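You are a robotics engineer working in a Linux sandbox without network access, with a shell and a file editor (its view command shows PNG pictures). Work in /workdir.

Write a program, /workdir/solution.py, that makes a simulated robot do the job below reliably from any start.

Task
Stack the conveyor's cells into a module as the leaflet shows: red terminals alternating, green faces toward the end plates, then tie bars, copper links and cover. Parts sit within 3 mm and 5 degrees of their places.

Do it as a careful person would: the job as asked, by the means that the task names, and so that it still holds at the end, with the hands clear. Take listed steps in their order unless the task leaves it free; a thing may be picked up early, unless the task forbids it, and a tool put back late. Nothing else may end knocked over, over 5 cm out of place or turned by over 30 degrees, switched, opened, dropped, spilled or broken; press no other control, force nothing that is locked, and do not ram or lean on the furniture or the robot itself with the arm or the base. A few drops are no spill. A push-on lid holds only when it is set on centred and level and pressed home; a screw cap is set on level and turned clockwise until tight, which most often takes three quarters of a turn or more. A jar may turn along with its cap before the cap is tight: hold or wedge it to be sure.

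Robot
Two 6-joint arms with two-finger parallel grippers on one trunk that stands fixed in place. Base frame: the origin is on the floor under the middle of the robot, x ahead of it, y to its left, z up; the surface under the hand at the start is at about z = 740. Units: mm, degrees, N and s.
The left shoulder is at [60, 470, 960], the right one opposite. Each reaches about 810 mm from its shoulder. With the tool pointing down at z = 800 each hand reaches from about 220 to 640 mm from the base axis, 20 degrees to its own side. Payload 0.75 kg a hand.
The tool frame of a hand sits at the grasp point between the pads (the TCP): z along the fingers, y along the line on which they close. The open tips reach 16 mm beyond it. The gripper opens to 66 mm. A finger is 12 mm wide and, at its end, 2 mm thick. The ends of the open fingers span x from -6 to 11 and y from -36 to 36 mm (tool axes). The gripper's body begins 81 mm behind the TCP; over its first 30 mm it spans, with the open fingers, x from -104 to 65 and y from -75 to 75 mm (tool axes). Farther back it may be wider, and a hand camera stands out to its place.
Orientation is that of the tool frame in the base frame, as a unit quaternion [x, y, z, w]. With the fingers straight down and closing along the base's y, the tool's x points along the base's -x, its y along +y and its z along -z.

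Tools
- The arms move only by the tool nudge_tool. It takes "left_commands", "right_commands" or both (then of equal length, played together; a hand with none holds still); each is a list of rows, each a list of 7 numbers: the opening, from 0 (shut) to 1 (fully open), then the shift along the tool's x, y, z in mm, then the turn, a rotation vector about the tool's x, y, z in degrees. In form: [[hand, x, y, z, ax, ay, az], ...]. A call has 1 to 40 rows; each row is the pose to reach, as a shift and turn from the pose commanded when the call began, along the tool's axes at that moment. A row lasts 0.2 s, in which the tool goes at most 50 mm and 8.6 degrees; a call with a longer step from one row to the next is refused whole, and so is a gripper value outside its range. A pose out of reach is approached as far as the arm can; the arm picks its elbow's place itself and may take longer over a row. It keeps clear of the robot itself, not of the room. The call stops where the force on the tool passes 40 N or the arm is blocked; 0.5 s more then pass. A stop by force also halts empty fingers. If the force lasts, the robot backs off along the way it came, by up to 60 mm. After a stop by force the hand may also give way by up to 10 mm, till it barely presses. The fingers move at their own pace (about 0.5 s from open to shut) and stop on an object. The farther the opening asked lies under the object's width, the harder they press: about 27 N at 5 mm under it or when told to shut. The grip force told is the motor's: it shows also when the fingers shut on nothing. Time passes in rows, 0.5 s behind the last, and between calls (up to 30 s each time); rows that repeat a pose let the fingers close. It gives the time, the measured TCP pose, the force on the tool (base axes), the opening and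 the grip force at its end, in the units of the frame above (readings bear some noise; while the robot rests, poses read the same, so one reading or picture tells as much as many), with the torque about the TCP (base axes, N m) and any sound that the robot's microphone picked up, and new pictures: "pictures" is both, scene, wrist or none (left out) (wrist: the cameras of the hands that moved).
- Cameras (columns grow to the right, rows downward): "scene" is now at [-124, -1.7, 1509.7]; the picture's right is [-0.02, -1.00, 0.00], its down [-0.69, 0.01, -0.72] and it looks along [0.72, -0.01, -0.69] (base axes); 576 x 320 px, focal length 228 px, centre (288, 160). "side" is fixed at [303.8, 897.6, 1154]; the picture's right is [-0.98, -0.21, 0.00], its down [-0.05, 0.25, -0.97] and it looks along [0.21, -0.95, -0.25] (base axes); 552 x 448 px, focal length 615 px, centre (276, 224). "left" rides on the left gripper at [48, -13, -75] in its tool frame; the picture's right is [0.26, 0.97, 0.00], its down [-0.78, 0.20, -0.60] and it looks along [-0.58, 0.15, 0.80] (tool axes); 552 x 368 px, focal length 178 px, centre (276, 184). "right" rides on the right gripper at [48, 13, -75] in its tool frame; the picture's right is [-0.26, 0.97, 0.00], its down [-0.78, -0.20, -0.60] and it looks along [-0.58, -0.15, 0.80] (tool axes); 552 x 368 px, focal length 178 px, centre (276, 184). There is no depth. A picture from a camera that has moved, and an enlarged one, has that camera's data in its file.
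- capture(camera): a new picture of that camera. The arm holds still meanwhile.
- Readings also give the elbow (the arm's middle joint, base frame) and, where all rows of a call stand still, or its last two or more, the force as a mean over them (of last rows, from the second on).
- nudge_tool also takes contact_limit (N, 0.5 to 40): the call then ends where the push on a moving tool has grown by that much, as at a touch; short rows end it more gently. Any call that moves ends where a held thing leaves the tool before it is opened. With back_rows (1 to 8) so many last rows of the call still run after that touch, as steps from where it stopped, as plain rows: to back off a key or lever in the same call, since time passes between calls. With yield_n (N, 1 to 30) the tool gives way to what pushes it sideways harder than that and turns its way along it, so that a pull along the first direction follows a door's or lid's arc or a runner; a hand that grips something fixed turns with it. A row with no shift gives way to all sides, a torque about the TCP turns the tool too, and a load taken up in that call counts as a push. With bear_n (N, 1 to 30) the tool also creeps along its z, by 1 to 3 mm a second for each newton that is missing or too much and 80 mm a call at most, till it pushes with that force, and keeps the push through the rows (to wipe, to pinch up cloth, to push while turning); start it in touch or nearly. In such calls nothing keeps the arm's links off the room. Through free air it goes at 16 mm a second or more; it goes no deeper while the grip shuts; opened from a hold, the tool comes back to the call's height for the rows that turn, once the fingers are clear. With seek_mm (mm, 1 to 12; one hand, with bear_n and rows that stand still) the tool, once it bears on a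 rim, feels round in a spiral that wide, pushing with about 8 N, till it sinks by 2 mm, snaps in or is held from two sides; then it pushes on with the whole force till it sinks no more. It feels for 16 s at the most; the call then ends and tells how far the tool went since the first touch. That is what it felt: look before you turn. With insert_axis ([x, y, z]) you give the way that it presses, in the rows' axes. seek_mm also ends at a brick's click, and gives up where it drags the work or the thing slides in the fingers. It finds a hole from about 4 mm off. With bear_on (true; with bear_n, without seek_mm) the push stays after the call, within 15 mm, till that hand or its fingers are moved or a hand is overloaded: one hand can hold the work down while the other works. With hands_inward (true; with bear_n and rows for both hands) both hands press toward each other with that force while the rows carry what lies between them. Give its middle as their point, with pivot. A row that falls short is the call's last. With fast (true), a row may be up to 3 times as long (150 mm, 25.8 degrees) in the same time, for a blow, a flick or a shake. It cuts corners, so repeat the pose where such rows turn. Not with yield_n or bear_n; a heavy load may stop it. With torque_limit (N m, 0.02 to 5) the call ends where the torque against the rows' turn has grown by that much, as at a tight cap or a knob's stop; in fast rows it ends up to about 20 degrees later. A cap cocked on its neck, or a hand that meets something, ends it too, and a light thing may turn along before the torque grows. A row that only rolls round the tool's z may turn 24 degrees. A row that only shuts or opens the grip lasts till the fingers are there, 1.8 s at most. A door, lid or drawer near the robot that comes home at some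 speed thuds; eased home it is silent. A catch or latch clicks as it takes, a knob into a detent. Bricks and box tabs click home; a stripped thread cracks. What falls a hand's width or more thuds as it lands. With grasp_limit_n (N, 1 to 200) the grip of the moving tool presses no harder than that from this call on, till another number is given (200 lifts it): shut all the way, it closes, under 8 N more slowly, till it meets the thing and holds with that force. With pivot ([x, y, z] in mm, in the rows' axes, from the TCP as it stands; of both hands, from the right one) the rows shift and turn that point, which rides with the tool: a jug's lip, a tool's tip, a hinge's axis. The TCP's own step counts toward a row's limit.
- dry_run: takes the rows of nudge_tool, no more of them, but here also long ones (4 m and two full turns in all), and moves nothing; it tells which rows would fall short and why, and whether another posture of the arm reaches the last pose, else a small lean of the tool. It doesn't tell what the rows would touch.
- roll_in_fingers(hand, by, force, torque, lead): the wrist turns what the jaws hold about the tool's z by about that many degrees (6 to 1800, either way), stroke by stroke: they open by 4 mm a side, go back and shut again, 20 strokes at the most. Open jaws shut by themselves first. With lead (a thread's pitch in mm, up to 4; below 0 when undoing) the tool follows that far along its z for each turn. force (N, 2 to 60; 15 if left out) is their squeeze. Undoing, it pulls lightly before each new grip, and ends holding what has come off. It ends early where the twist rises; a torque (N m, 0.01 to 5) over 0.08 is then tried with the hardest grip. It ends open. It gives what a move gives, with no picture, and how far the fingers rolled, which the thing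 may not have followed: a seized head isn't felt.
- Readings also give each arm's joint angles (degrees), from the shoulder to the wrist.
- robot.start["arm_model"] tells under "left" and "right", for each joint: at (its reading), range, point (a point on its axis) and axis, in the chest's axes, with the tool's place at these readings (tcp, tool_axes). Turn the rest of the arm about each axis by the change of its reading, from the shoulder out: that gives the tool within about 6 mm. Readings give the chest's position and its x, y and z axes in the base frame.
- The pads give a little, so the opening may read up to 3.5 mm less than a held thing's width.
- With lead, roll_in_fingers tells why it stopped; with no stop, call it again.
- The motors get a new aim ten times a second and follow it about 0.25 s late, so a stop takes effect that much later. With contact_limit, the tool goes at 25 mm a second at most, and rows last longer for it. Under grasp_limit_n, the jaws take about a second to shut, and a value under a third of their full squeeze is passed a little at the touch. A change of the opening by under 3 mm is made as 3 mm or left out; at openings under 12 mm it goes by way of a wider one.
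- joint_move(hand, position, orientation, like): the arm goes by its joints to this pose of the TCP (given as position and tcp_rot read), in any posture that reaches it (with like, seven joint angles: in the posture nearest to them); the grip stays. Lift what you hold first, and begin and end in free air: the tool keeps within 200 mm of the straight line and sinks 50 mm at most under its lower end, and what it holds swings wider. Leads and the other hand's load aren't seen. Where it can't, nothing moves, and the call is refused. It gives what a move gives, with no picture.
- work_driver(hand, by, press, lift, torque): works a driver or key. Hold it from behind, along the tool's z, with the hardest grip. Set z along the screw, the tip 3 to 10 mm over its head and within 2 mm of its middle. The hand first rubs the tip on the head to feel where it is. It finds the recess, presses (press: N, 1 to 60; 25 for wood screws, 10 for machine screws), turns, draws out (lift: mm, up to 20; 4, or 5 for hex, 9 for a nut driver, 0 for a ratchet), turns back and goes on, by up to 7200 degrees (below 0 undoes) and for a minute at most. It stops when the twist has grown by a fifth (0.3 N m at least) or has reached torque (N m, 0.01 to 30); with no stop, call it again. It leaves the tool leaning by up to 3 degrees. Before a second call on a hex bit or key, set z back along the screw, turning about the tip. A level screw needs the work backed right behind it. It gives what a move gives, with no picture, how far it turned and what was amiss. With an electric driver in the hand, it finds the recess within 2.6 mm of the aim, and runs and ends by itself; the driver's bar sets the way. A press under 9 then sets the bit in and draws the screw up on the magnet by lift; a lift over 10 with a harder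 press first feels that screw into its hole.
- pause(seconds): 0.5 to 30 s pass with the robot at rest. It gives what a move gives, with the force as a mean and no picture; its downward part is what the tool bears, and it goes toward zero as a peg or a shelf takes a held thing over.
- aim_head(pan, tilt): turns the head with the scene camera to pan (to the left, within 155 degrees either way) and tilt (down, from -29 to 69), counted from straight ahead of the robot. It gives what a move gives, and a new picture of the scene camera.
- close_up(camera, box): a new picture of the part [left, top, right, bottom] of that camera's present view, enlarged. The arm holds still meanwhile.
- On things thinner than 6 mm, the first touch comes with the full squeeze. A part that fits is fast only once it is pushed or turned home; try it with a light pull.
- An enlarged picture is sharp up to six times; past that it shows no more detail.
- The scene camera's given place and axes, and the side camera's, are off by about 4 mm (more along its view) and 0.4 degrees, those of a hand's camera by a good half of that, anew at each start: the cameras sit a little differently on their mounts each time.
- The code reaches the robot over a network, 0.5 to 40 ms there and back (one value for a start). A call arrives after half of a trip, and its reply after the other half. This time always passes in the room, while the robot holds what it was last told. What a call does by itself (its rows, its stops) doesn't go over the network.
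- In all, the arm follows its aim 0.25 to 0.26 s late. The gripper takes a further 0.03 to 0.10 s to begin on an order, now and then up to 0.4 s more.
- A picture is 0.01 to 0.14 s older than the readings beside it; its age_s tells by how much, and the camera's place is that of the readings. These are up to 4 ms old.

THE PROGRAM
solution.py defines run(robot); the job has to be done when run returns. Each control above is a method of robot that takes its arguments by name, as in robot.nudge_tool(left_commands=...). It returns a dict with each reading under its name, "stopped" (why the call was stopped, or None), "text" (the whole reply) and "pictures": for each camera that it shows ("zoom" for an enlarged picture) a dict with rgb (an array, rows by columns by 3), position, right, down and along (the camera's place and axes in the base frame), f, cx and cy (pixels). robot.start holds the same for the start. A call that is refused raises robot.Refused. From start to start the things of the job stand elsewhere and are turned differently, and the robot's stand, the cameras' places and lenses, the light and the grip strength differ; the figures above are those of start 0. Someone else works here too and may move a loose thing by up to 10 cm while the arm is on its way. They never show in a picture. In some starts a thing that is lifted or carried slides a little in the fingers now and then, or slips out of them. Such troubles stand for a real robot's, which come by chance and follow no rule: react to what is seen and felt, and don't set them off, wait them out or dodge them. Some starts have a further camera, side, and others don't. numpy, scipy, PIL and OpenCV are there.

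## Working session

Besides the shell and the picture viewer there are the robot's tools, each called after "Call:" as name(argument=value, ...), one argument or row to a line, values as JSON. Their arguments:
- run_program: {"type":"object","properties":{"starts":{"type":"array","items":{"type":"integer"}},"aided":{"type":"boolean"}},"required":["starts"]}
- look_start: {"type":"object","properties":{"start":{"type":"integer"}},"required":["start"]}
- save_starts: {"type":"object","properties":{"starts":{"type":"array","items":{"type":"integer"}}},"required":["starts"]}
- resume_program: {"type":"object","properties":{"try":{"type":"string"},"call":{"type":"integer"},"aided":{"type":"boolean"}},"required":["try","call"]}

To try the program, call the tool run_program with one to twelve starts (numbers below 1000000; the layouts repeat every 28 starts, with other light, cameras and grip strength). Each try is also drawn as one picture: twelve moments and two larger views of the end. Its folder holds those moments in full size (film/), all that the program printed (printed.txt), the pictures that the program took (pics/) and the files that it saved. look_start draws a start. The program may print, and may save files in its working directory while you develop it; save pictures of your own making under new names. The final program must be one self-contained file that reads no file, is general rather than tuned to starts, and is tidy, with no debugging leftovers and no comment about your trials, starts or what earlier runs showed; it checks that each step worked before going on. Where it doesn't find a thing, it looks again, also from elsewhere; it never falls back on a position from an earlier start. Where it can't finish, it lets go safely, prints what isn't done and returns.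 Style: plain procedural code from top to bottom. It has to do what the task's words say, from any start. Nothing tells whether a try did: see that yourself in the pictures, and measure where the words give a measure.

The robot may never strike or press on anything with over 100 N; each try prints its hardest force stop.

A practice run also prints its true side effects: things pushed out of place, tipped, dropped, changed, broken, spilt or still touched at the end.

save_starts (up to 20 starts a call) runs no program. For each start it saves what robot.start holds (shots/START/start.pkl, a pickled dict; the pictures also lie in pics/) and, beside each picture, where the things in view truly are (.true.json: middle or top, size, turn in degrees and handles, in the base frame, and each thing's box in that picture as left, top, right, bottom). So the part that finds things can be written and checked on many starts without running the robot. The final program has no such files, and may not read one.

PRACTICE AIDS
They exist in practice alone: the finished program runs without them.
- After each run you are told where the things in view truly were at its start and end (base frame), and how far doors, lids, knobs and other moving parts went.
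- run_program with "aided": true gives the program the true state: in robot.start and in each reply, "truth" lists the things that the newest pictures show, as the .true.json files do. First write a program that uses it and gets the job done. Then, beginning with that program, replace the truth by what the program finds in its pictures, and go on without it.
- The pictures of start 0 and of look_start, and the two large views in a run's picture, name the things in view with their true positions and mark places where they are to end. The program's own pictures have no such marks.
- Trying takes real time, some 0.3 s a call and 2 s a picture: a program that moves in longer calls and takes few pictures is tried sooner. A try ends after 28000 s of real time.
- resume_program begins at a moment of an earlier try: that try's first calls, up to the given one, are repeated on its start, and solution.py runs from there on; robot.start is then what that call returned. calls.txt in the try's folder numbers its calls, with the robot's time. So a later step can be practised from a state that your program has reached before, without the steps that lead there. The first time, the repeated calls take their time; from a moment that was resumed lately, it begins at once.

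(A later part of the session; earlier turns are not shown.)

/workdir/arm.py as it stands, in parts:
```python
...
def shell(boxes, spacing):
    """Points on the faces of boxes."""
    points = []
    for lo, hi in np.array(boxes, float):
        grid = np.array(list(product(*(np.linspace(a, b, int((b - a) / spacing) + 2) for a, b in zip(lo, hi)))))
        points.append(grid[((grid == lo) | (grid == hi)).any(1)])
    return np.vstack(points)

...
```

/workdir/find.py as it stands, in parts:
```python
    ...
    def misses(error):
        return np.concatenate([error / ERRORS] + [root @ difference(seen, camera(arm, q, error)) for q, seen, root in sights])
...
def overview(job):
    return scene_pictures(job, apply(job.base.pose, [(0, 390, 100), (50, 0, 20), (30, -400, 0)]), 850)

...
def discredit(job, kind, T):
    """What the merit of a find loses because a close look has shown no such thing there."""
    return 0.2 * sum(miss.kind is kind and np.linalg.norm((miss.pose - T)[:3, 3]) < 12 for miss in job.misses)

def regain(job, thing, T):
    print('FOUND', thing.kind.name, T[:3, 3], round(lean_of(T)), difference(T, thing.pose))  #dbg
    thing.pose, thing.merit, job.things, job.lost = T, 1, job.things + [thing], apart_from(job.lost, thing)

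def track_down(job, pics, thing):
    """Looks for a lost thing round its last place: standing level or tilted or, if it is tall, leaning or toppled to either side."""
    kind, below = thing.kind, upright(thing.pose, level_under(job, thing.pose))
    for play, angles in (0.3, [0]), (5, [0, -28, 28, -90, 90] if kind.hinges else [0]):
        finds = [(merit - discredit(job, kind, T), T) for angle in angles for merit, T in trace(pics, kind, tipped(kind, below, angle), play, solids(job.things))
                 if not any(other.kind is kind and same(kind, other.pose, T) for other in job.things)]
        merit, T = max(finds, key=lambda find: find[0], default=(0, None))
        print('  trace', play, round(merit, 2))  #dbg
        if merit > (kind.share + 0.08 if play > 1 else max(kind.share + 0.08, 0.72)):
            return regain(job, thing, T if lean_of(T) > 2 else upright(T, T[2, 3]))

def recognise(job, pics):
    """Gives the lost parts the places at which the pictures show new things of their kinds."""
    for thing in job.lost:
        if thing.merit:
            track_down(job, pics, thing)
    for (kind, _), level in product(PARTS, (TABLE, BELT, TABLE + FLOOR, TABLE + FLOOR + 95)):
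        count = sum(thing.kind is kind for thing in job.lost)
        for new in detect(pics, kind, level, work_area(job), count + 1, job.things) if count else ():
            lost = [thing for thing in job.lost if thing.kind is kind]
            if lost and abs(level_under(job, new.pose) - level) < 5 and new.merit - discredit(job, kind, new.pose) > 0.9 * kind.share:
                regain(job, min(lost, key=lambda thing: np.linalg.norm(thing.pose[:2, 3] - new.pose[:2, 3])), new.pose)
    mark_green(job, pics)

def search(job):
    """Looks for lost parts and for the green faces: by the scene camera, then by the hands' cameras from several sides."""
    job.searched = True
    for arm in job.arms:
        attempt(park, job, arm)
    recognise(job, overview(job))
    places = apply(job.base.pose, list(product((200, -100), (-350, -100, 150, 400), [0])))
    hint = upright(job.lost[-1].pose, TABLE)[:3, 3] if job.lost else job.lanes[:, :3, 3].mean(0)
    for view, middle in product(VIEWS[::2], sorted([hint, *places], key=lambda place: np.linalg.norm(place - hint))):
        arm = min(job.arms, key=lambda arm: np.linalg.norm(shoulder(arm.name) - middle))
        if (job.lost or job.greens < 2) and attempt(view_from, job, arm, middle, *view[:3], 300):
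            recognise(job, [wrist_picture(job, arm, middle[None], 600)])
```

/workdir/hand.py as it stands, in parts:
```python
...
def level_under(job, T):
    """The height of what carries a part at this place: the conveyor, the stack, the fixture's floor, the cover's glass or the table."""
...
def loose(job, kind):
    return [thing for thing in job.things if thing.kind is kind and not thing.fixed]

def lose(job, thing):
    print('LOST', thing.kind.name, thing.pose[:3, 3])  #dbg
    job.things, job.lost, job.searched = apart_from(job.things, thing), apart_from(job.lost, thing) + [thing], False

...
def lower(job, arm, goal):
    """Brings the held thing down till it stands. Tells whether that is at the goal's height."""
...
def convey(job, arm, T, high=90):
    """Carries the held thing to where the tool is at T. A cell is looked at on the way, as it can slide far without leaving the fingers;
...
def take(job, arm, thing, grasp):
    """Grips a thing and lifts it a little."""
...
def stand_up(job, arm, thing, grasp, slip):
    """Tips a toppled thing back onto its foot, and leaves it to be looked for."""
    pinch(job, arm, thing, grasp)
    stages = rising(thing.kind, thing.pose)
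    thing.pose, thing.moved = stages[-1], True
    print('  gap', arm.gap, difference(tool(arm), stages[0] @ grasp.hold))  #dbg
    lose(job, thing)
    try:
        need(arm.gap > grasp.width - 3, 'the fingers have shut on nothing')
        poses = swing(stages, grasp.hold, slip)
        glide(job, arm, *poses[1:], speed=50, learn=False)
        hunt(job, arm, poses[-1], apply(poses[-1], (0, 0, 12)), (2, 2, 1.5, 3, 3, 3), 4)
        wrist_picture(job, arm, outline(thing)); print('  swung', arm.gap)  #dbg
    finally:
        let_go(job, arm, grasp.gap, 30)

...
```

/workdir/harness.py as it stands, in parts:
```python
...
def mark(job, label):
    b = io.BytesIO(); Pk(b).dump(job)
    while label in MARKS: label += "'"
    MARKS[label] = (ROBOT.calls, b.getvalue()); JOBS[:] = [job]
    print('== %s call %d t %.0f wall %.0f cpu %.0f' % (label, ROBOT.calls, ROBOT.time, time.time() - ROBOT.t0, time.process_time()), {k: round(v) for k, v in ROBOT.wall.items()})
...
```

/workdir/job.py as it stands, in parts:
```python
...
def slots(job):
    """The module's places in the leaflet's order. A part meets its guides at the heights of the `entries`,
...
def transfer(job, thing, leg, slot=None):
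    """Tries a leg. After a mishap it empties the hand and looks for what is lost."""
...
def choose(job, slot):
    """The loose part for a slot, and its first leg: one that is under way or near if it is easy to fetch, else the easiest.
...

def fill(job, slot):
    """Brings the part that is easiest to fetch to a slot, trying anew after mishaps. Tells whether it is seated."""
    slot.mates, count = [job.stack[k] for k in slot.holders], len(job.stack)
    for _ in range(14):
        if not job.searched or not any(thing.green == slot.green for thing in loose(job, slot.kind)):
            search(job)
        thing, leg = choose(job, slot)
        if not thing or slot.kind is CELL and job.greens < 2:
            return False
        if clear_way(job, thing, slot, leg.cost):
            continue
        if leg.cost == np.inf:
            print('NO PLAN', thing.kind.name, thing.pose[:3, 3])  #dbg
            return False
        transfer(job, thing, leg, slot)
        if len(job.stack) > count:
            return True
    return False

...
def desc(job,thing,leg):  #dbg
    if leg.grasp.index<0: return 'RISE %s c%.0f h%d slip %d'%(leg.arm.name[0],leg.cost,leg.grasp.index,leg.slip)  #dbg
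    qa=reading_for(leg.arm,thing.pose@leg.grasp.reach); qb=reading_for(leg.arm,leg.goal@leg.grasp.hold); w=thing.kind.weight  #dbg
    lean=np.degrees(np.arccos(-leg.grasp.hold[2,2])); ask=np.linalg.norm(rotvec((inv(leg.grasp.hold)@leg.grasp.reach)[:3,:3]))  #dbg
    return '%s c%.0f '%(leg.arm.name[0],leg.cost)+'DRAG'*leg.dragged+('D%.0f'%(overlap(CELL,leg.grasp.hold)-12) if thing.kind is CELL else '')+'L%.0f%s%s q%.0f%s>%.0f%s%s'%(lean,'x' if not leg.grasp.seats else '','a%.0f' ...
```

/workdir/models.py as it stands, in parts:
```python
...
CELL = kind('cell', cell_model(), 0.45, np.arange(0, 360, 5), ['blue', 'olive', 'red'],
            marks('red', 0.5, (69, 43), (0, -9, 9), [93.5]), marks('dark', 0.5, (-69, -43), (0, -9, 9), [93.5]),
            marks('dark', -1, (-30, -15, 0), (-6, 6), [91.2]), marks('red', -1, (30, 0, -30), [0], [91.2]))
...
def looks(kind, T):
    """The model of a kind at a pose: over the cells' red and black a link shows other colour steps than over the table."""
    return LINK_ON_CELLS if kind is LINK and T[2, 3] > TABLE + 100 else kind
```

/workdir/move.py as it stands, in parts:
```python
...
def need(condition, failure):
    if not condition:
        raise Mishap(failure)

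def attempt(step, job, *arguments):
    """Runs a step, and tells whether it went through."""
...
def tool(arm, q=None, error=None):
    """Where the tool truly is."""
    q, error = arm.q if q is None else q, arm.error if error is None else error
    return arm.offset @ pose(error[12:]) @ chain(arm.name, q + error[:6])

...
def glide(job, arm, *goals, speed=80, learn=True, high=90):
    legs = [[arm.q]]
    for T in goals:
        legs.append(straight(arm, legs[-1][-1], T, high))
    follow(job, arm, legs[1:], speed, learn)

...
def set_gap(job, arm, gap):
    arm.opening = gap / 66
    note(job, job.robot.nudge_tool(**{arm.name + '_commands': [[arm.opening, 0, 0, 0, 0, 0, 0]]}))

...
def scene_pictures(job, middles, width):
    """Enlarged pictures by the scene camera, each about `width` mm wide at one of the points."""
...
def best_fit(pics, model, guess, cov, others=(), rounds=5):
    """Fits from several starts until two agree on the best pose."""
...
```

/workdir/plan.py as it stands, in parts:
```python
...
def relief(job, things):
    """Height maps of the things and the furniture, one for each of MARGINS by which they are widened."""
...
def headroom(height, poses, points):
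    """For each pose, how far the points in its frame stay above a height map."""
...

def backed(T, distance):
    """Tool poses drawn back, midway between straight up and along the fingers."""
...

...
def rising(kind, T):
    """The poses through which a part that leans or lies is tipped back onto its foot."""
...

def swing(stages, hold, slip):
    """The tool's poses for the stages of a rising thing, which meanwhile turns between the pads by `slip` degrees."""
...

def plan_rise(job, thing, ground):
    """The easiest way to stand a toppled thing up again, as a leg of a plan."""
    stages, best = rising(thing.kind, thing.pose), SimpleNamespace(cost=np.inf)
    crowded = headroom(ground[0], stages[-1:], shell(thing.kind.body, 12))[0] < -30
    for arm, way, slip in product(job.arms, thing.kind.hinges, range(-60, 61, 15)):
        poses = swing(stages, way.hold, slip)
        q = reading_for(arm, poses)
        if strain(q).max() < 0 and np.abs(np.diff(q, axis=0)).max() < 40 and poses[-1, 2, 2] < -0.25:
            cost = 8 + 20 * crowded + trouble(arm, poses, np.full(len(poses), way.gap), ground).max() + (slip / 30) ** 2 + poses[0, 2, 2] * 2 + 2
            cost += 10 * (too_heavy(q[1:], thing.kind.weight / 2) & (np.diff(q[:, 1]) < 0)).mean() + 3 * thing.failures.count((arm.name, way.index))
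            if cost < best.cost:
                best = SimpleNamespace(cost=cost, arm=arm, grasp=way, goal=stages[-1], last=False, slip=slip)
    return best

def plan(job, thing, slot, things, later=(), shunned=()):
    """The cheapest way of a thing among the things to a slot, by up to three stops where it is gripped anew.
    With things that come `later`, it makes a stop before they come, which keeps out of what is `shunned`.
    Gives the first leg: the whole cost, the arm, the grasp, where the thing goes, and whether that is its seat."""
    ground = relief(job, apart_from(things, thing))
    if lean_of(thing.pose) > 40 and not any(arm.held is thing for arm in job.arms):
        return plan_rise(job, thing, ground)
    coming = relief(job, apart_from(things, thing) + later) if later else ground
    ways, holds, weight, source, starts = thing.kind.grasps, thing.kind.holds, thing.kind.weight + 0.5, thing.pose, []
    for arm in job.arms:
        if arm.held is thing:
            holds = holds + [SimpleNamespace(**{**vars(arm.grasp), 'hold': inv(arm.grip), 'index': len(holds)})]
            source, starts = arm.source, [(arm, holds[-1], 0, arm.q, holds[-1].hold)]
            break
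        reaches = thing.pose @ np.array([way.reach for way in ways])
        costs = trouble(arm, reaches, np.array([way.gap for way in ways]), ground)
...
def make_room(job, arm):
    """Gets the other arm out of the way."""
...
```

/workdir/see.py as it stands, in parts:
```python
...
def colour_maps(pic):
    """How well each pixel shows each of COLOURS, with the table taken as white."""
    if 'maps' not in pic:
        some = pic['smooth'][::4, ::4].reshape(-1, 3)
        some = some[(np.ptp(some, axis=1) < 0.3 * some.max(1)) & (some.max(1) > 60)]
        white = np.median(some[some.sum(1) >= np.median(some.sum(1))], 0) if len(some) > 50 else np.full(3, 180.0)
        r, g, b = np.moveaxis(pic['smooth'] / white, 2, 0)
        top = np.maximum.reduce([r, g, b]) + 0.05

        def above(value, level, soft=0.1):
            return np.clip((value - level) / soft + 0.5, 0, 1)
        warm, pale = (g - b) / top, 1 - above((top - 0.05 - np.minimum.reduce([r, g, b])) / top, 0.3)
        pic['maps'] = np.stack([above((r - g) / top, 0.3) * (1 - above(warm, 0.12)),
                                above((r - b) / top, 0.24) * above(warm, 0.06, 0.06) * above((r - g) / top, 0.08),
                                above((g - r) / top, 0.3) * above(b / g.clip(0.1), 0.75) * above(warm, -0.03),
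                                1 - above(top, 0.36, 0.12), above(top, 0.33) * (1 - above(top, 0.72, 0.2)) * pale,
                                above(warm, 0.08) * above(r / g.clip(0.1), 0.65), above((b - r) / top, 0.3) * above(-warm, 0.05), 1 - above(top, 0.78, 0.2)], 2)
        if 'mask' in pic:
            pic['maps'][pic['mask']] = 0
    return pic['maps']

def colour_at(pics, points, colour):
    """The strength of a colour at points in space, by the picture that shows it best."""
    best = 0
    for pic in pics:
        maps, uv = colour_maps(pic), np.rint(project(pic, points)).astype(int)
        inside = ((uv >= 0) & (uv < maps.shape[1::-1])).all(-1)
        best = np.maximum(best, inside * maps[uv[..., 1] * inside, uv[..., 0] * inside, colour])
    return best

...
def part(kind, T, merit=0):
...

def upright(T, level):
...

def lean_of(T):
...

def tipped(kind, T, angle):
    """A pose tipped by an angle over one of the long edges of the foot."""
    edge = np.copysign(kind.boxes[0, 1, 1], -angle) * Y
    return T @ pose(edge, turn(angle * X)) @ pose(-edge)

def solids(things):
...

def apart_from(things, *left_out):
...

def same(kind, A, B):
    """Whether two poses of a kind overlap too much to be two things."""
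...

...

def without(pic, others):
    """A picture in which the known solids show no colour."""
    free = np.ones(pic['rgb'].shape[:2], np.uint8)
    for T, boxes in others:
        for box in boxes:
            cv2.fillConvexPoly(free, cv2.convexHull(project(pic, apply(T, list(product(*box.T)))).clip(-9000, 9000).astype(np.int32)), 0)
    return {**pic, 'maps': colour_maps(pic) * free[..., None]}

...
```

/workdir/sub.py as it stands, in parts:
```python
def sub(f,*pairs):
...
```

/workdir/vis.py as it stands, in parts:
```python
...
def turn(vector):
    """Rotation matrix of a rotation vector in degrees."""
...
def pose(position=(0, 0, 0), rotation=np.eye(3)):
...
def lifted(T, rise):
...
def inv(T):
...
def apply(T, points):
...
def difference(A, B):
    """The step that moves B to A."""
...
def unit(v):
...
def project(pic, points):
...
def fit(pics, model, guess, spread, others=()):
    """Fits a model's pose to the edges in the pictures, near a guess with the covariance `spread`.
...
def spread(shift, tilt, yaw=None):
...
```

View /workdir/tmp/m.png

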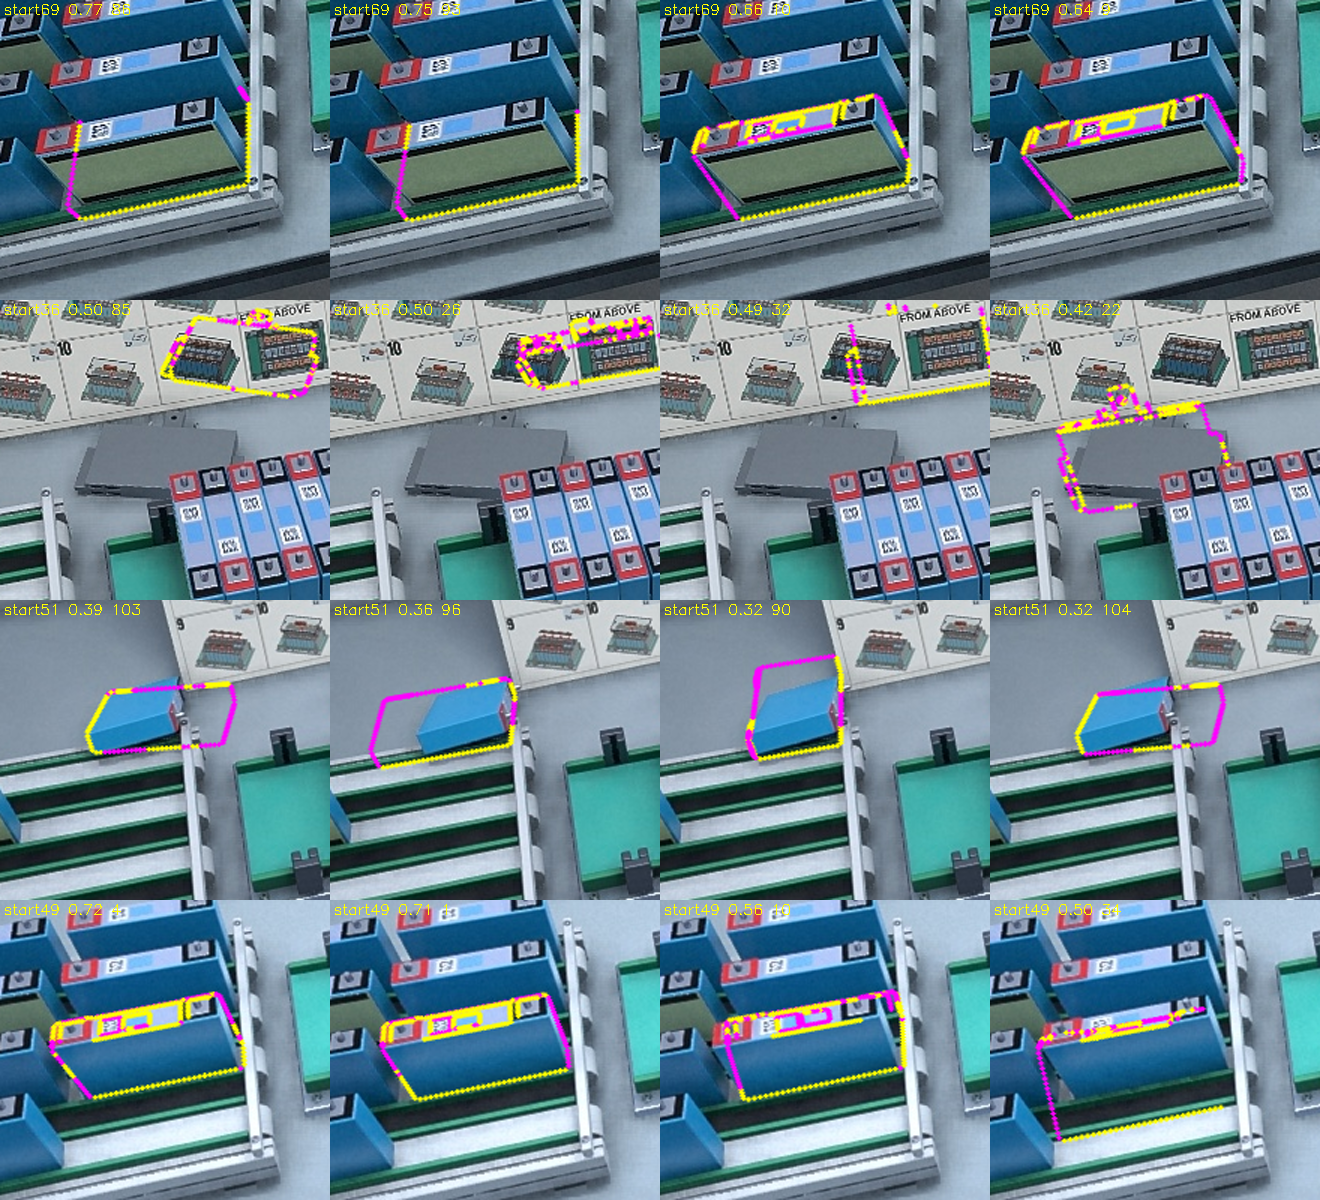

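```bash
cd /workdir && python3 - <<'E'
import re
s=open('see.py').read()
s=s[:s.index('def without(')]
s+='''def unexplained(pic, kind, others):
    """A picture with one map: 1 where it shows the skin of a kind, -1 where it doesn't, and 0 where other solids stand."""
    value = 2 * colour_maps(pic)[..., kind.skin].max(2) - 1
    for T, boxes in others:
        for box in boxes:
            cv2.fillConvexPoly(value, cv2.convexHull(project(pic, apply(T, list(product(*box.T)))).clip(-9000, 9000).astype(np.int32)), 0)
    return {**pic, 'maps': value[..., None]}

def coverage(pics, kind, poses):
    """For each pose, the sum of such maps over the faces in view of a kind's first box, counted in its largest faces."""
    (lo, hi), total = kind.boxes[0], 0
    for axis, side in product(range(3), (0, 1)):
        if (axis, side) != (2, 1) or not kind.hinges:
            points = np.array(list(product(*(np.linspace(a, b, 13)[1::2] if k != axis else [(a, b)[side]] for k, (a, b) in enumerate(zip(lo, hi))))))
            points = (poses[:, :3] @ np.c_[points, np.ones(36)].T).transpose(0, 2, 1)
            facing = np.maximum((unit(pics[0]['pose'][:3, 3] - points[:, 0]) * poses[:, :3, axis]).sum(1) * (2 * side - 1), 0)
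            values = np.array([colour_at([pic], points, 0, -2) for pic in pics]).max(0)
            total += facing * np.where(values > -2, values, 0).mean(1) * (hi - lo).min() / (hi - lo)[axis]
    return total
'''
s=s.replace('''def colour_at(pics, points, colour):
    """The strength of a colour at points in space, by the picture that shows it best."""
    best = 0''','''def colour_at(pics, points, colour, outside=0):
    """The strength of a colour at points in space, by the picture that shows it best."""
    best = outside''').replace("best = np.maximum(best, inside * maps[uv[..., 1] * inside, uv[..., 0] * inside, colour])","best = np.maximum(best, np.where(inside, maps[uv[..., 1] * inside, uv[..., 0] * inside, colour], outside))")
s=s.replace('''    edge = np.copysign(kind.boxes[0, 1, 1], -angle) * Y
    return T @ pose(edge, turn(angle * X)) @ pose(-edge)''','''    edge = np.multiply.outer(np.copysign(kind.boxes[0, 1, 1], -angle), Y)
    return T @ pose(edge, turn(np.multiply.outer(angle, X))) @ pose(-edge)''')
open('see.py','w').write(s)
s=open('find.py').read()
a,b=s.index('def track_down('),s.index('def recognise(')
s=s[:a]+'''def resting_place(pics, kind, guess, angles, ground):
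    """The pose round a guess, tipped by an angle in a range and resting on a height map, at which a thing best covers its colours."""
    rng, points = np.random.default_rng(2), shell(kind.boxes[:1], 30)
    steps = np.c_[rng.normal(size=(2500, 3)) * (55, 55, 35), rng.uniform(*angles, 2500)]
    for _ in range(7):
        poses = tipped(kind, pose(guess[:3, 3] + steps[:, :3] * (1, 1, 0), turn(steps[:, 2:3] * Z) @ guess[:3, :3]), steps[:, 3].clip(*angles))
        poses = pose(-np.outer(headroom(ground, poses, points), Z)) @ poses
        order = np.argsort(np.linalg.norm(steps[:, :3], axis=1) / 1500 - coverage(pics, kind, poses))[:20]
        steps = np.vstack([steps[order], np.repeat(steps[order], 20, 0) + rng.normal(size=(400, 4)) * (0.4 * steps[order].std(0) + 1)])
    return poses[order[0]]

def track_down(job, pics, thing):
    """Looks for a lost thing round its last place: standing level or tilted or, if it is tall, leaning or toppled to either side."""
    kind, others, ground = thing.kind, solids(job.things), relief(job, job.things)[0]
    bare, below, finds = [unexplained(pic, kind, others[1:]) for pic in pics], upright(thing.pose, level_under(job, thing.pose)), []
    places = [resting_place(bare, kind, below, angles, ground) for angles in [(0, 0), (-45, -8), (8, 45), (-90, -80), (80, 90)][:5 if kind.hinges else 1]]
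    starts = [(upright(T, level_under(job, T)), 0.3, size) for T, size in ((below, 20), (places[0], 8))] + [(T, 5, 6) for T in [below] + places]
    for start, play, size in starts:
        T = best_fit(pics, looks(kind, start), start, spread((size, size, play), play, size), others)[0]
        T, share, _ = fit(pics, looks(kind, start), T, spread((3, 3, play / 2), play / 2, 2), others)
        finds.append((share + 0.07 * (play < 1) - discredit(job, kind, T), coverage(bare, kind, T[None])[0], T))
        print('  trace', play, np.round(finds[-1][:2], 2), T[:3, 3].round(), round(lean_of(T)), start[:3, 3].round(), round(lean_of(start)), coverage(bare, kind, start[None]))  #dbg
    fullest = max(0.25, *(covered for _, covered, _ in finds))
    merit, T = max(((share * min(covered / fullest + 0.1, 1), T) for share, covered, T in finds), key=lambda find: find[0])
    if merit > kind.share + 0.08 and not any(other.kind is kind and same(kind, other.pose, T) for other in job.things):
        regain(job, thing, T if lean_of(T) > 2 else upright(T, T[2, 3]))

'''+s[b:]
open('find.py','w').write(s)
E
python3 a42.py
```

```text
034_start75 cell (384, -134)
  trace 0.3 [0.4  0.34] [ 341. -133.  740.] 0 [ 384. -134.  740.] 0 [-0.21]
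  trace 0.3 [0.39 0.35] [ 341. -133.  740.] 0 [ 321. -126.  740.] 0 [0.51]
  trace 5 [0.37 0.27] [ 352. -129.  724.] 14 [ 384. -134.  740.] 0 [-0.21]
  trace 5 [0.35 0.52] [ 318. -124.  746.] 16 [ 321. -126.  740.] 0 [0.51]
  trace 5 [0.34 0.45] [ 327. -124.  746.] 8 [ 332. -129.  742.] 8 [0.39]
  trace 5 [0.46 0.5 ] [ 290. -117.  756.] 55 [ 280. -125.  753.] 44 [0.89]
  trace 5 [0.73 0.84] [ 370. -115.  748.] 90 [ 362. -125.  753.] 90 [0.84]
  trace 5 [0.6  0.87] [ 285. -137.  749.] 95 [ 287. -141.  753.] 89 [0.96]
FOUND cell [ 369.86 -114.51  748.15] 90 [-14.14  19.49 -17.5   -3.6  -91.24  28.04]
   5.9s
034_start69 cell (343, 261)
  trace 0.3 [0.71 0.33] [339. 264. 790.] 0 [343. 261. 790.] 0 [0.48]
  trace 0.3 [0.71 0.33] [339. 264. 790.] 0 [330. 260. 790.] 0 [0.29]
  trace 5 [0.7  0.41] [340. 261. 795.] 3 [343. 261. 790.] 0 [0.48]
  trace 5 [0.71 0.4 ] [338. 260. 796.] 3 [330. 260. 798.] 0 [0.54]
  trace 5 [0.7  0.41] [339. 260. 796.] 3 [340. 261. 800.] 8 [0.44]
  trace 5 [0.5  0.34] [307. 262. 805.] 52 [317. 264. 807.] 45 [0.61]
  trace 5 [0.58 0.44] [363. 259. 815.] 68 [381. 260. 823.] 90 [0.61]
  trace 5 [0.55 0.33] [290. 257. 818.] 84 [291. 259. 823.] 80 [0.51]
FOUND cell [338.44 259.93 796.43] 3 [-4.56 -1.07  6.43 -0.89 -3.14  0.25]
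   3.8s
029_start13 cell (382, 253)
  trace 0.3 [ 0.45 -0.23] [401. 213. 790.] 0 [382. 253. 790.] 0 [0.12]
  trace 0.3 [0.32 0.35] [344. 291. 790.] 0 [354. 290. 790.] 0 [0.43]
  trace 5 [0.42 0.08] [390. 255. 794.] 6 [382. 253. 790.] 0 [0.12]
  trace 5 [0.32 0.51] [348. 285. 818.] 9 [354. 290. 810.] 0 [0.52]
  trace 5 [0.41 0.74] [347. 249. 810.] 57 [345. 257. 819.] 45 [0.78]
  trace 5 [0.33 0.48] [322. 254. 813.] 38 [330. 260. 819.] 45 [0.71]
  trace 5 [0.7  0.92] [373. 255. 816.] 93 [368. 253. 823.] 90 [0.95]
  trace 5 [0.61 0.84] [372. 253. 820.] 92 [368. 253. 823.] 90 [0.88]
FOUND cell [372.94 254.55 815.94] 93 [ -9.06   1.55   5.25 -66.03 -74.55 -63.29]
   4.4s
032_start36 end plate (654, -45)
  trace 0.3 [0.63 0.04] [639. -31. 740.] 0 [654. -45. 740.] 0 [-0.01]
  trace 0.3 [0.59 0.06] [620. -46. 740.] 1 [600. -27. 740.] 0 [0.18]
  trace 5 [0.6  0.01] [648. -37. 734.] 8 [654. -45. 740.] 0 [-0.01]
  trace 5 [0.53 0.08] [609. -35. 747.] 7 [600. -27. 740.] 0 [0.18]
  trace 5 [ 0.61 -0.01] [ 713. -141.  784.] 15 [ 725. -136.  797.] 17 [0.4]
  trace 5 [0.46 0.1 ] [613. -30. 747.] 40 [613. -21. 746.] 45 [0.27]
  trace 5 [0.74 0.03] [684. -53. 766.] 89 [670. -34. 760.] 87 [0.19]
  trace 5 [0.8  0.12] [602.  -9. 769.] 91 [591.  -1. 764.] 80 [0.24]
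   3.8s
034_start49 cell (542, 152)
  trace 0.3 [ 0.55 -0.57] [466. 160. 790.] 0 [542. 152. 790.] 0 [0.15]
  trace 0.3 [ 0.4  -0.01] [540. 163. 790.] 0 [550. 152. 790.] 0 [0.08]
  trace 5 [ 0.43 -0.22] [518. 140. 788.] 17 [542. 152. 790.] 0 [0.15]
  trace 5 [0.38 0.19] [558. 148. 813.] 11 [550. 152. 810.] 0 [0.41]
  trace 5 [0.36 0.09] [561. 159. 811.] 12 [566. 155. 812.] 10 [0.5]
  trace 5 [ 0.4  -0.27] [501. 138. 807.] 14 [516. 150. 814.] 18 [0.47]
  trace 5 [0.44 0.28] [599. 157. 823.] 83 [602. 148. 823.] 82 [0.54]
  trace 5 [ 0.63 -0.11] [508. 161. 801.] 90 [522. 166. 811.] 86 [0.44]
   6.0s
032_start51 cell (529, 112)
  trace 0.3 [ 0.44 -0.22] [482.  68. 790.] 0 [529. 112. 790.] 0 [-0.13]
  trace 0.3 [ 0.29 -0.02] [562. 132. 790.] 0 [569. 146. 790.] 0 [0.11]
  trace 5 [ 0.38 -0.14] [520. 102. 780.] 13 [529. 112. 790.] 0 [-0.13]
  trace 5 [0.28 0.03] [555. 134. 788.] 11 [569. 146. 798.] 0 [0.24]
  trace 5 [ 0.26 -0.04] [552. 111. 798.] 29 [560. 122. 804.] 27 [0.18]
  trace 5 [0.25 0.14] [582. 163. 803.] 12 [581. 158. 801.] 14 [0.27]
  trace 5 [0.37 0.07] [555.  93. 821.] 93 [559.  90. 823.] 90 [0.42]
  trace 5 [0.47 0.26] [570. 185. 813.] 84 [567. 182. 811.] 80 [0.38]
   6.1s
034_start49 cell (406, 165)
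  trace 0.3 [0.77 0.57] [406. 170. 790.] 1 [406. 165. 790.] 0 [0.58]
  trace 0.3 [0.77 0.57] [406. 170. 790.] 1 [399. 174. 790.] 0 [0.41]
  trace 5 [0.73 0.53] [398. 163. 803.] 4 [406. 165. 790.] 0 [0.58]
  trace 5 [0.73 0.52] [396. 161. 806.] 5 [399. 174. 798.] 0 [0.61]
  trace 5 [0.73 0.52] [396. 161. 805.] 5 [406. 174. 800.] 8 [0.5]
  trace 5 [0.42 0.44] [379. 160. 815.] 38 [381. 173. 807.] 45 [0.67]
  trace 5 [0.57 0.36] [449. 165. 805.] 112 [453. 177. 811.] 90 [0.64]
  trace 5 [0.73 0.14] [345. 162. 808.] 86 [363. 176. 811.] 89 [0.55]
FOUND cell [405.74 170.2  790.  ] 0 [ -0.26   5.2  -19.41  -0.33  -0.81   0.29]
   3.5s
034_start69 end plate (460, -63)
  trace 0.3 [0.99 0.63] [474. -63. 764.] 0 [460. -63. 764.] 0 [0.49]
  trace 0.3 [0.99 0.63] [474. -63. 764.] 0 [473. -64. 764.] 0 [0.63]
  trace 5 [0.93 0.65] [472. -63. 762.] 2 [460. -63. 764.] 0 [0.49]
  trace 5 [0.93 0.65] [472. -63. 762.] 2 [473. -64. 764.] 0 [0.63]
  trace 5 [0.93 0.65] [472. -63. 762.] 2 [488. -64. 765.] 8 [0.52]
  trace 5 [0.93 0.66] [471. -63. 763.] 3 [451. -55. 769.] 34 [0.91]
  trace 5 [0.53 0.66] [524. -67. 802.] 88 [527. -58. 786.] 90 [0.74]
  trace 5 [0.68 0.82] [452. -61. 779.] 88 [456. -54. 773.] 81 [0.93]
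FOUND end plate [474.16 -62.86 764.04] 0 [14.16  0.14 -0.55 -0.87 -1.43  1.92]
   3.6s
032_start36 cell (340, 328)
  trace 0.3 [0.82 0.55] [339. 329. 790.] 1 [340. 328. 790.] 0 [0.54]
  trace 0.3 [0.82 0.55] [339. 329. 790.] 1 [335. 329. 790.] 0 [0.5]
  trace 5 [0.75 0.53] [339. 328. 792.] 2 [340. 328. 790.] 0 [0.54]
  trace 5 [0.75 0.52] [338. 327. 793.] 2 [335. 329. 798.] 0 [0.57]
  trace 5 [0.75 0.52] [339. 328. 793.] 2 [342. 332. 800.] 8 [0.48]
  trace 5 [0.75 0.52] [337. 326. 795.] 2 [329. 331. 801.] 13 [0.64]
  trace 5 [0.49 0.43] [395. 331. 813.] 107 [389. 331. 811.] 90 [0.6]
  trace 5 [0.47 0.3 ] [284. 323. 881.] 83 [283. 320. 878.] 80 [0.48]
FOUND cell [338.72 329.08 790.  ] 0 [-1.28  1.08 -0.    0.    0.    0.18]
   2.7s
```

View /workdir/tmp/m.png

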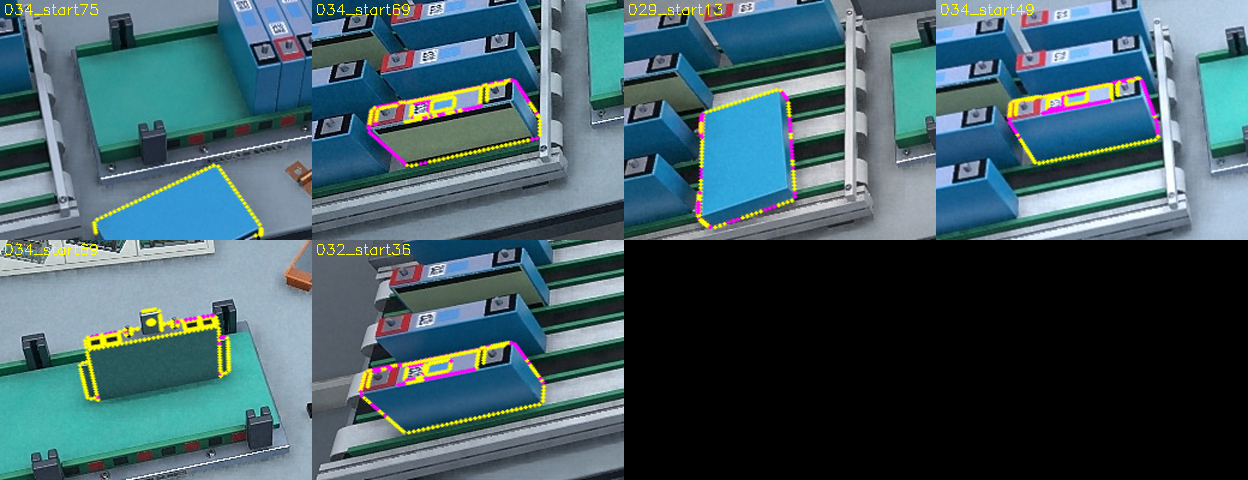

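```bash
cd /workdir && python3 - <<'E'
from sub import sub
sub('see.py',("1 - above(top, 0.78, 0.2)","1 - above(top, 0.84, 0.12)"))
sub('find.py',("        T, share, _ = fit(pics, looks(kind, start), T, spread((3, 3, play / 2), play / 2, 2), others)\n",
"""        fits = [fit(pics, looks(kind, start), T @ pose(rotation=turn(yaw * Z)), spread((3, 3, play / 2), play / 2, 2), others) for yaw in (0, 180)]
        T, share, _ = max(fits, key=lambda result: result[1])
"""),
("    recognise(job, overview(job))\n","    recognise(job, overview(job) + scene_pictures(job, [thing.pose[:3, 3] for thing in job.lost if thing.merit], 450))\n"))
sub('plan.py',("""    if lean_of(thing.pose) > 40 and not any(arm.held is thing for arm in job.arms):
        return plan_rise(job, thing, ground)
""",""),
('''def plan_rise(job, thing, ground):
    """The easiest way to stand a toppled thing up again, as a leg of a plan."""
    stages, best = rising(thing.kind, thing.pose), SimpleNamespace(cost=np.inf)
''','''def plan_rise(job, thing):
    """The easiest way to stand a toppled thing up again, as a leg of a plan."""
    stages, best, ground = rising(thing.kind, thing.pose), SimpleNamespace(cost=np.inf), relief(job, apart_from(job.things, thing))
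'''))
sub('job.py',('''def fill(job, slot):''','''def raise_fallen(job):
    """Stands up one of the loose parts that lean or lie. Tells whether it went about that."""
    for thing in job.things:
        if not thing.fixed and lean_of(thing.pose) > 12 and len(thing.failures) < 6 and (leg := plan_rise(job, thing)).cost < np.inf:
            transfer(job, thing, leg)
            return True
    return False

def fill(job, slot):'''),
("""            search(job)
        thing, leg = choose(job, slot)""","""            search(job)
        if raise_fallen(job):
            continue
        thing, leg = choose(job, slot)"""))
sub('hand.py',("""    thing.pose, thing.moved = stages[-1], True
    print('  gap', arm.gap, difference(tool(arm), stages[0] @ grasp.hold))  #dbg
    lose(job, thing)
    try:
        need(arm.gap > grasp.width - 3, 'the fingers have shut on nothing')
        poses = swing(stages, grasp.hold, slip)
""","""    print('  gap', arm.gap, difference(tool(arm), stages[0] @ grasp.hold))  #dbg
    lose(job, thing)
    job.misses.append(part(thing.kind, thing.pose))
    try:
        need(arm.gap > grasp.width - 3, 'the fingers have shut on nothing')
        poses, thing.pose, thing.moved = swing(stages, grasp.hold, slip), stages[-1], True
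"""))
E
python3 a42.py | grep -v "^  trace"; ls runs/036_start68; grep -h "^== " runs/036_start*/out.txt | head -12; cat build.py mk
```

```text
034_start75 cell (384, -134)
FOUND cell [ 369.86 -114.51  748.15] 90 [-14.14  19.49 -17.5   -3.6  -91.24  28.04]
   6.3s
034_start69 cell (343, 261)
FOUND cell [338.44 259.93 796.43] 3 [-4.56 -1.07  6.43 -0.89 -3.14  0.25]
   4.2s
029_start13 cell (382, 253)
FOUND cell [373.03 253.56 819.47] 94 [ -8.97   0.56   8.79 -66.93 -73.8  -60.61]
   4.8s
032_start36 end plate (654, -45)
FOUND end plate [610.19 -22.19 755.8 ] 91 [-43.81  22.81  16.27 115.2   -8.34 110.56]
   4.2s
034_start49 cell (542, 152)
   6.5s
032_start51 cell (529, 112)
   6.9s
034_start49 cell (406, 165)
FOUND cell [405.74 170.2  790.  ] 0 [ -0.26   5.2  -19.41  -0.33  -0.81   0.29]
   3.9s
034_start69 end plate (460, -63)
FOUND end plate [474.16 -62.86 764.04] 0 [  14.16    0.14   -0.55   -2.23    1.35 -178.06]
   4.5s
032_start36 cell (340, 328)
FOUND cell [338.72 329.08 790.  ] 0 [-1.28  1.08 -0.    0.    0.    0.18]
   3.2s
calls.txt
film
film.png
log.pkl
marks.pkl
out.txt
pics
printed.txt
solution.py
== start call 0 t 0 wall 0 cpu 1 {}
== seen call 9 t 8 wall 22 cpu 6 {'joint_move': 9, 'aim_head': 3, 'close_up': 4}
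== s0 call 42 t 82 wall 125 cpu 13 {'joint_move': 9, 'aim_head': 3, 'close_up': 23, 'nudge_tool': 76}
== s1 call 179 t 379 wall 558 cpu 92 {'joint_move': 12, 'aim_head': 3, 'close_up': 52, 'nudge_tool': 394}
== p call 196 t 416 wall 611 cpu 97 {'joint_move': 12, 'aim_head': 3, 'close_up': 55, 'nudge_tool': 439}
== s2 call 285 t 567 wall 823 cpu 120 {'joint_move': 12, 'aim_head': 3, 'close_up': 73, 'nudge_tool': 609}
== s3 call 373 t 700 wall 1046 cpu 153 {'joint_move': 12, 'aim_head': 3, 'close_up': 100, 'nudge_tool': 772}
== end call 486 t 855 wall 1300 cpu 182 {'joint_move': 12, 'aim_head': 3, 'close_up': 135, 'nudge_tool': 964}
== start call 0 t 0 wall 0 cpu 1 {}
== seen call 9 t 8 wall 22 cpu 6 {'joint_move': 8, 'aim_head': 3, 'close_up': 4}
== s0 call 40 t 80 wall 119 cpu 13 {'joint_move': 8, 'aim_head': 3, 'close_up': 22, 'nudge_tool': 72}
== s1 call 130 t 251 wall 370 cpu 34 {'joint_move': 10, 'aim_head': 3, 'close_up': 41, 'nudge_tool': 273}
"""build.py [-final] [-resume runs/NNN_startS label] files...  -> solution.py"""
import sys,re,pickle,base64,zlib
args=sys.argv[1:]; final='-final' in args; args=[a for a in args if a!='-final']; state=''
if '-resume' in args:
    i=args.index('-resume'); run,label=args[i+1:i+3]; del args[i:i+3]
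    marks=pickle.load(open(run+'/marks.pkl','rb')); calls,blob=marks[label]
    state='RESUME=(%d,%r)\n'%(calls,base64.b64encode(zlib.compress(blob))); print('resume at call',calls)
out=[]
for f in args:
    lines=[l for l in open(f) if not re.match(r'from (vis|arm|models|body|see|move|plan|task|hand|find|job) import',l)]
    out.append(''.join(l for l in lines if not(final and '#dbg' in l)))
if not final: out.append((state or 'RESUME=None\n')+open('harness.py').read())
open('solution.py','w').write('\n'.join(out))
#!/bin/sh
python3 build.py "$@" vis.py models.py arm.py see.py move.py plan.py hand.py find.py job.py
```

```bash
cd /workdir && cat > exp_h.py <<'E'
def topple(job, thing, slot, angle, where=None):
    leg = plan(job, thing, slot, job.things, [job.base]) if where is None else None
    if where is not None:
        global spots
        real = spots; spots = lambda *a: np.array([job.base.pose @ pose((*where[:2], where[2]), turn(yaw * Z)) for yaw in (where[3], where[3] + 180)])
        leg = plan(job, thing, slot, job.things, [job.base]); spots = real
    arm = leg.arm
    print('TOPPLE', desc(job, thing, leg), angle)
    make_room(job, arm)
    take(job, arm, thing, leg.grasp)
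    goal = leg.goal if where is not None else arm.source
    if where is not None: convey(job, arm, lifted(goal, 20) @ inv(arm.grip))
    lower(job, arm, goal)
    angle *= -np.sign(goal[0, 1])      # positive: toward +x
    glide(job, arm, lifted(tipped(thing.kind, goal, angle), 1) @ inv(arm.grip), learn=False)
    arm.held = None
    set_gap(job, arm, 50)
    glide(job, arm, lifted(tool(arm), 30), backed(lifted(tool(arm), 60), 50), learn=False)
    thing.pose = lifted(goal, 20)
    lose(job, thing); search(job)

def recover(job, label):
    mark(job, label)
    for _ in range(3):
        if not raise_fallen(job): break
    print('STATE', [(t.kind.name, t.pose[:3, 3].round().tolist(), round(lean_of(t.pose))) for t in job.things if t.moved], len(job.lost))

def go_on(job):
    cells = sorted(loose(job, CELL), key=lambda c: (round(c.pose[1, 3] / 100), c.pose[0, 3]))
    print([c.pose[:3, 3].round().tolist() for c in cells], job.base.pose[:3, 3])
    front = sorted(loose(job, CELL), key=lambda c: c.pose[1, 3])[:4]; front.sort(key=lambda c: c.pose[0, 3])
    attempt(topple, job, front[0], job.slots[2], 22); recover(job, 'lean')
    attempt(topple, job, front[0], job.slots[2], 22, (-170, 90, 0, 90)); recover(job, 'table')
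E
python3 build.py -resume runs/036_start69 s0 vis.py models.py arm.py see.py move.py plan.py hand.py find.py job.py exp_h.py; python3 lint.py
```

```text
resume at call 44
undefined ROBOT in persistent_load
undefined ROBOT in mark
undefined ROBOT in keep
undefined ROBOT in run
unused []
unused local persistent_id {'s'}
unused local persistent_load {'s'}
```

View /workdir/runs/036_start69/film.png

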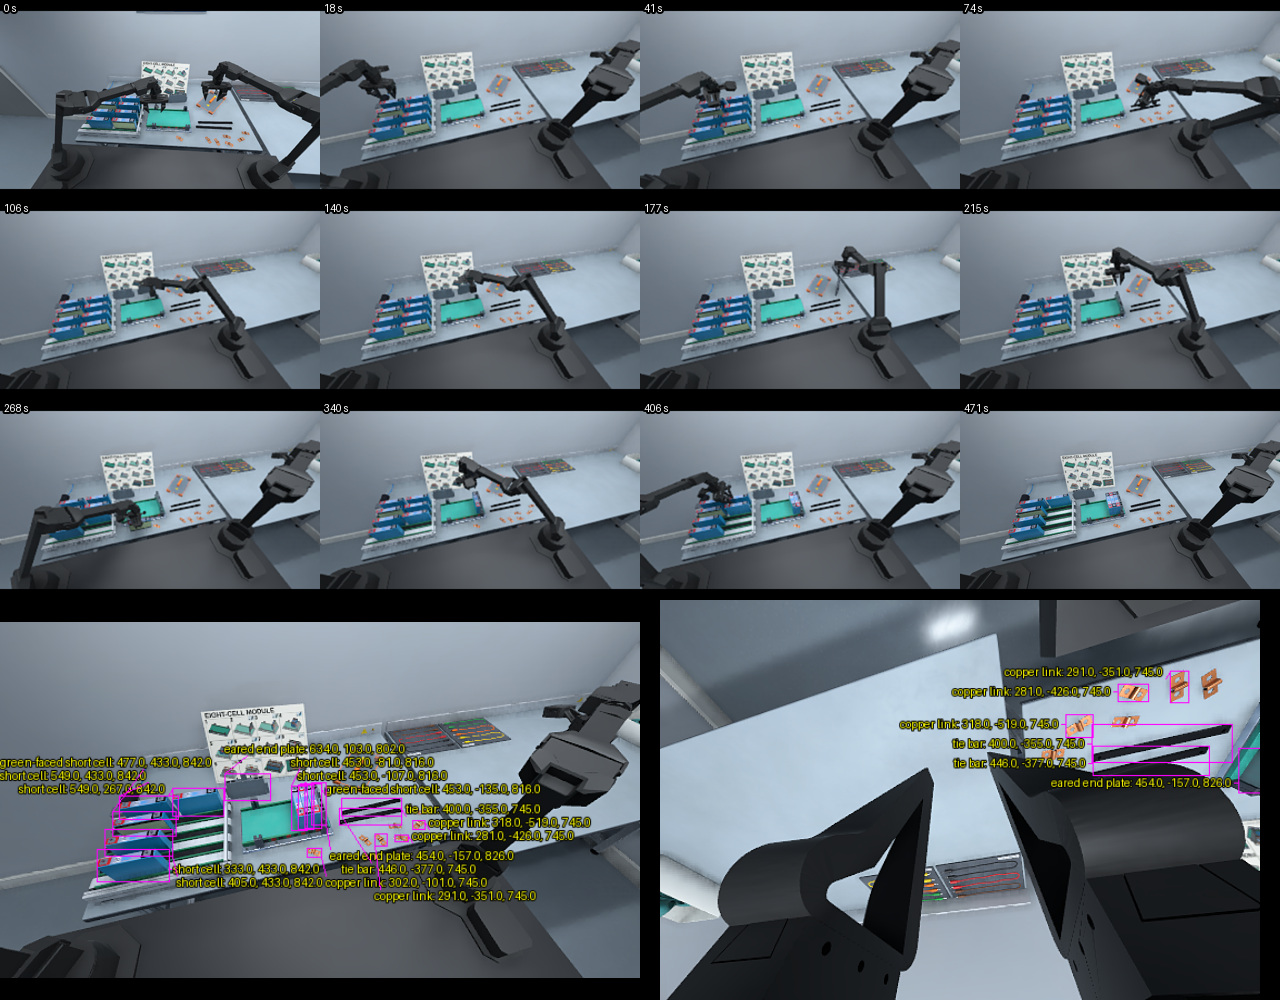

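Call:
resume_program(
  try="036_start69",
  call=44,
)

```text
start 69: the program ran to its end; ended at 384 s after 98 calls; force stops 0; side effects: none; picture: runs/037_start69/film.png
truly, at the start (base frame, mm): green-faced short cell middle [333.0, 267.0, 842.0], turned -180.0 degrees; short cell middle [405.0, 267.0, 842.0], turned -180.0 degrees; short cell middle [477.0, 267.0, 842.0], turned -180.0 degrees; short cell middle [549.0, 267.0, 842.0], turned -180.0 degrees; short cell middle [333.0, 433.0, 842.0], turned -180.0 degrees; short cell middle [405.0, 433.0, 842.0], turned -180.0 degrees; short cell middle [549.0, 433.0, 842.0], turned -180.0 degrees; green-faced short cell middle [477.0, 433.0, 842.0], turned -180.0 degrees; eared end plate middle [655.0, -98.0, 802.0], turned 8.0 degrees; tie bar middle [400.0, -355.0, 745.0], turned -90.0 degrees; eared end plate middle [634.0, 103.0, 802.0], turned -2.0 degrees; tie bar middle [446.0, -377.0, 745.0], turned -88.0 degrees; copper link middle [281.0, -426.0, 745.0], turned -117.0 degrees; copper link middle [302.0, -101.0, 745.0], turned 56.0 degrees; copper link middle [291.0, -351.0, 745.0], turned 17.0 degrees; copper link middle [318.0, -519.0, 745.0], turned 113.0 degrees
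truly, at the end (base frame, mm): green-faced short cell middle [367.0, 263.0, 821.0], turned -179.0 degrees; short cell middle [443.0, 267.0, 824.0], turned -179.0 degrees; short cell middle [527.0, 267.0, 811.0], turned -178.0 degrees; short cell middle [695.0, 271.0, 753.0], turned -175.0 degrees; short cell middle [333.0, 433.0, 842.0], turned -180.0 degrees; short cell middle [405.0, 433.0, 842.0], turned -180.0 degrees; short cell middle [549.0, 433.0, 842.0], turned -180.0 degrees; green-faced short cell middle [477.0, 433.0, 842.0], turned -180.0 degrees; eared end plate middle [655.0, -98.0, 802.0], turned 8.0 degrees; tie bar middle [400.0, -355.0, 745.0], turned -90.0 degrees; eared end plate middle [634.0, 103.0, 802.0], turned -2.0 degrees; tie bar middle [446.0, -377.0, 745.0], turned -88.0 degrees; copper link middle [281.0, -426.0, 745.0], turned -117.0 degrees; copper link middle [302.0, -101.0, 745.0], turned 56.0 degrees; copper link middle [291.0, -351.0, 745.0], turned 17.0 degrees; copper link middle [318.0, -519.0, 745.0], turned 113.0 degrees
EXC AttributeError: 'types.SimpleNamespace' object has no attribute 'arm'
```

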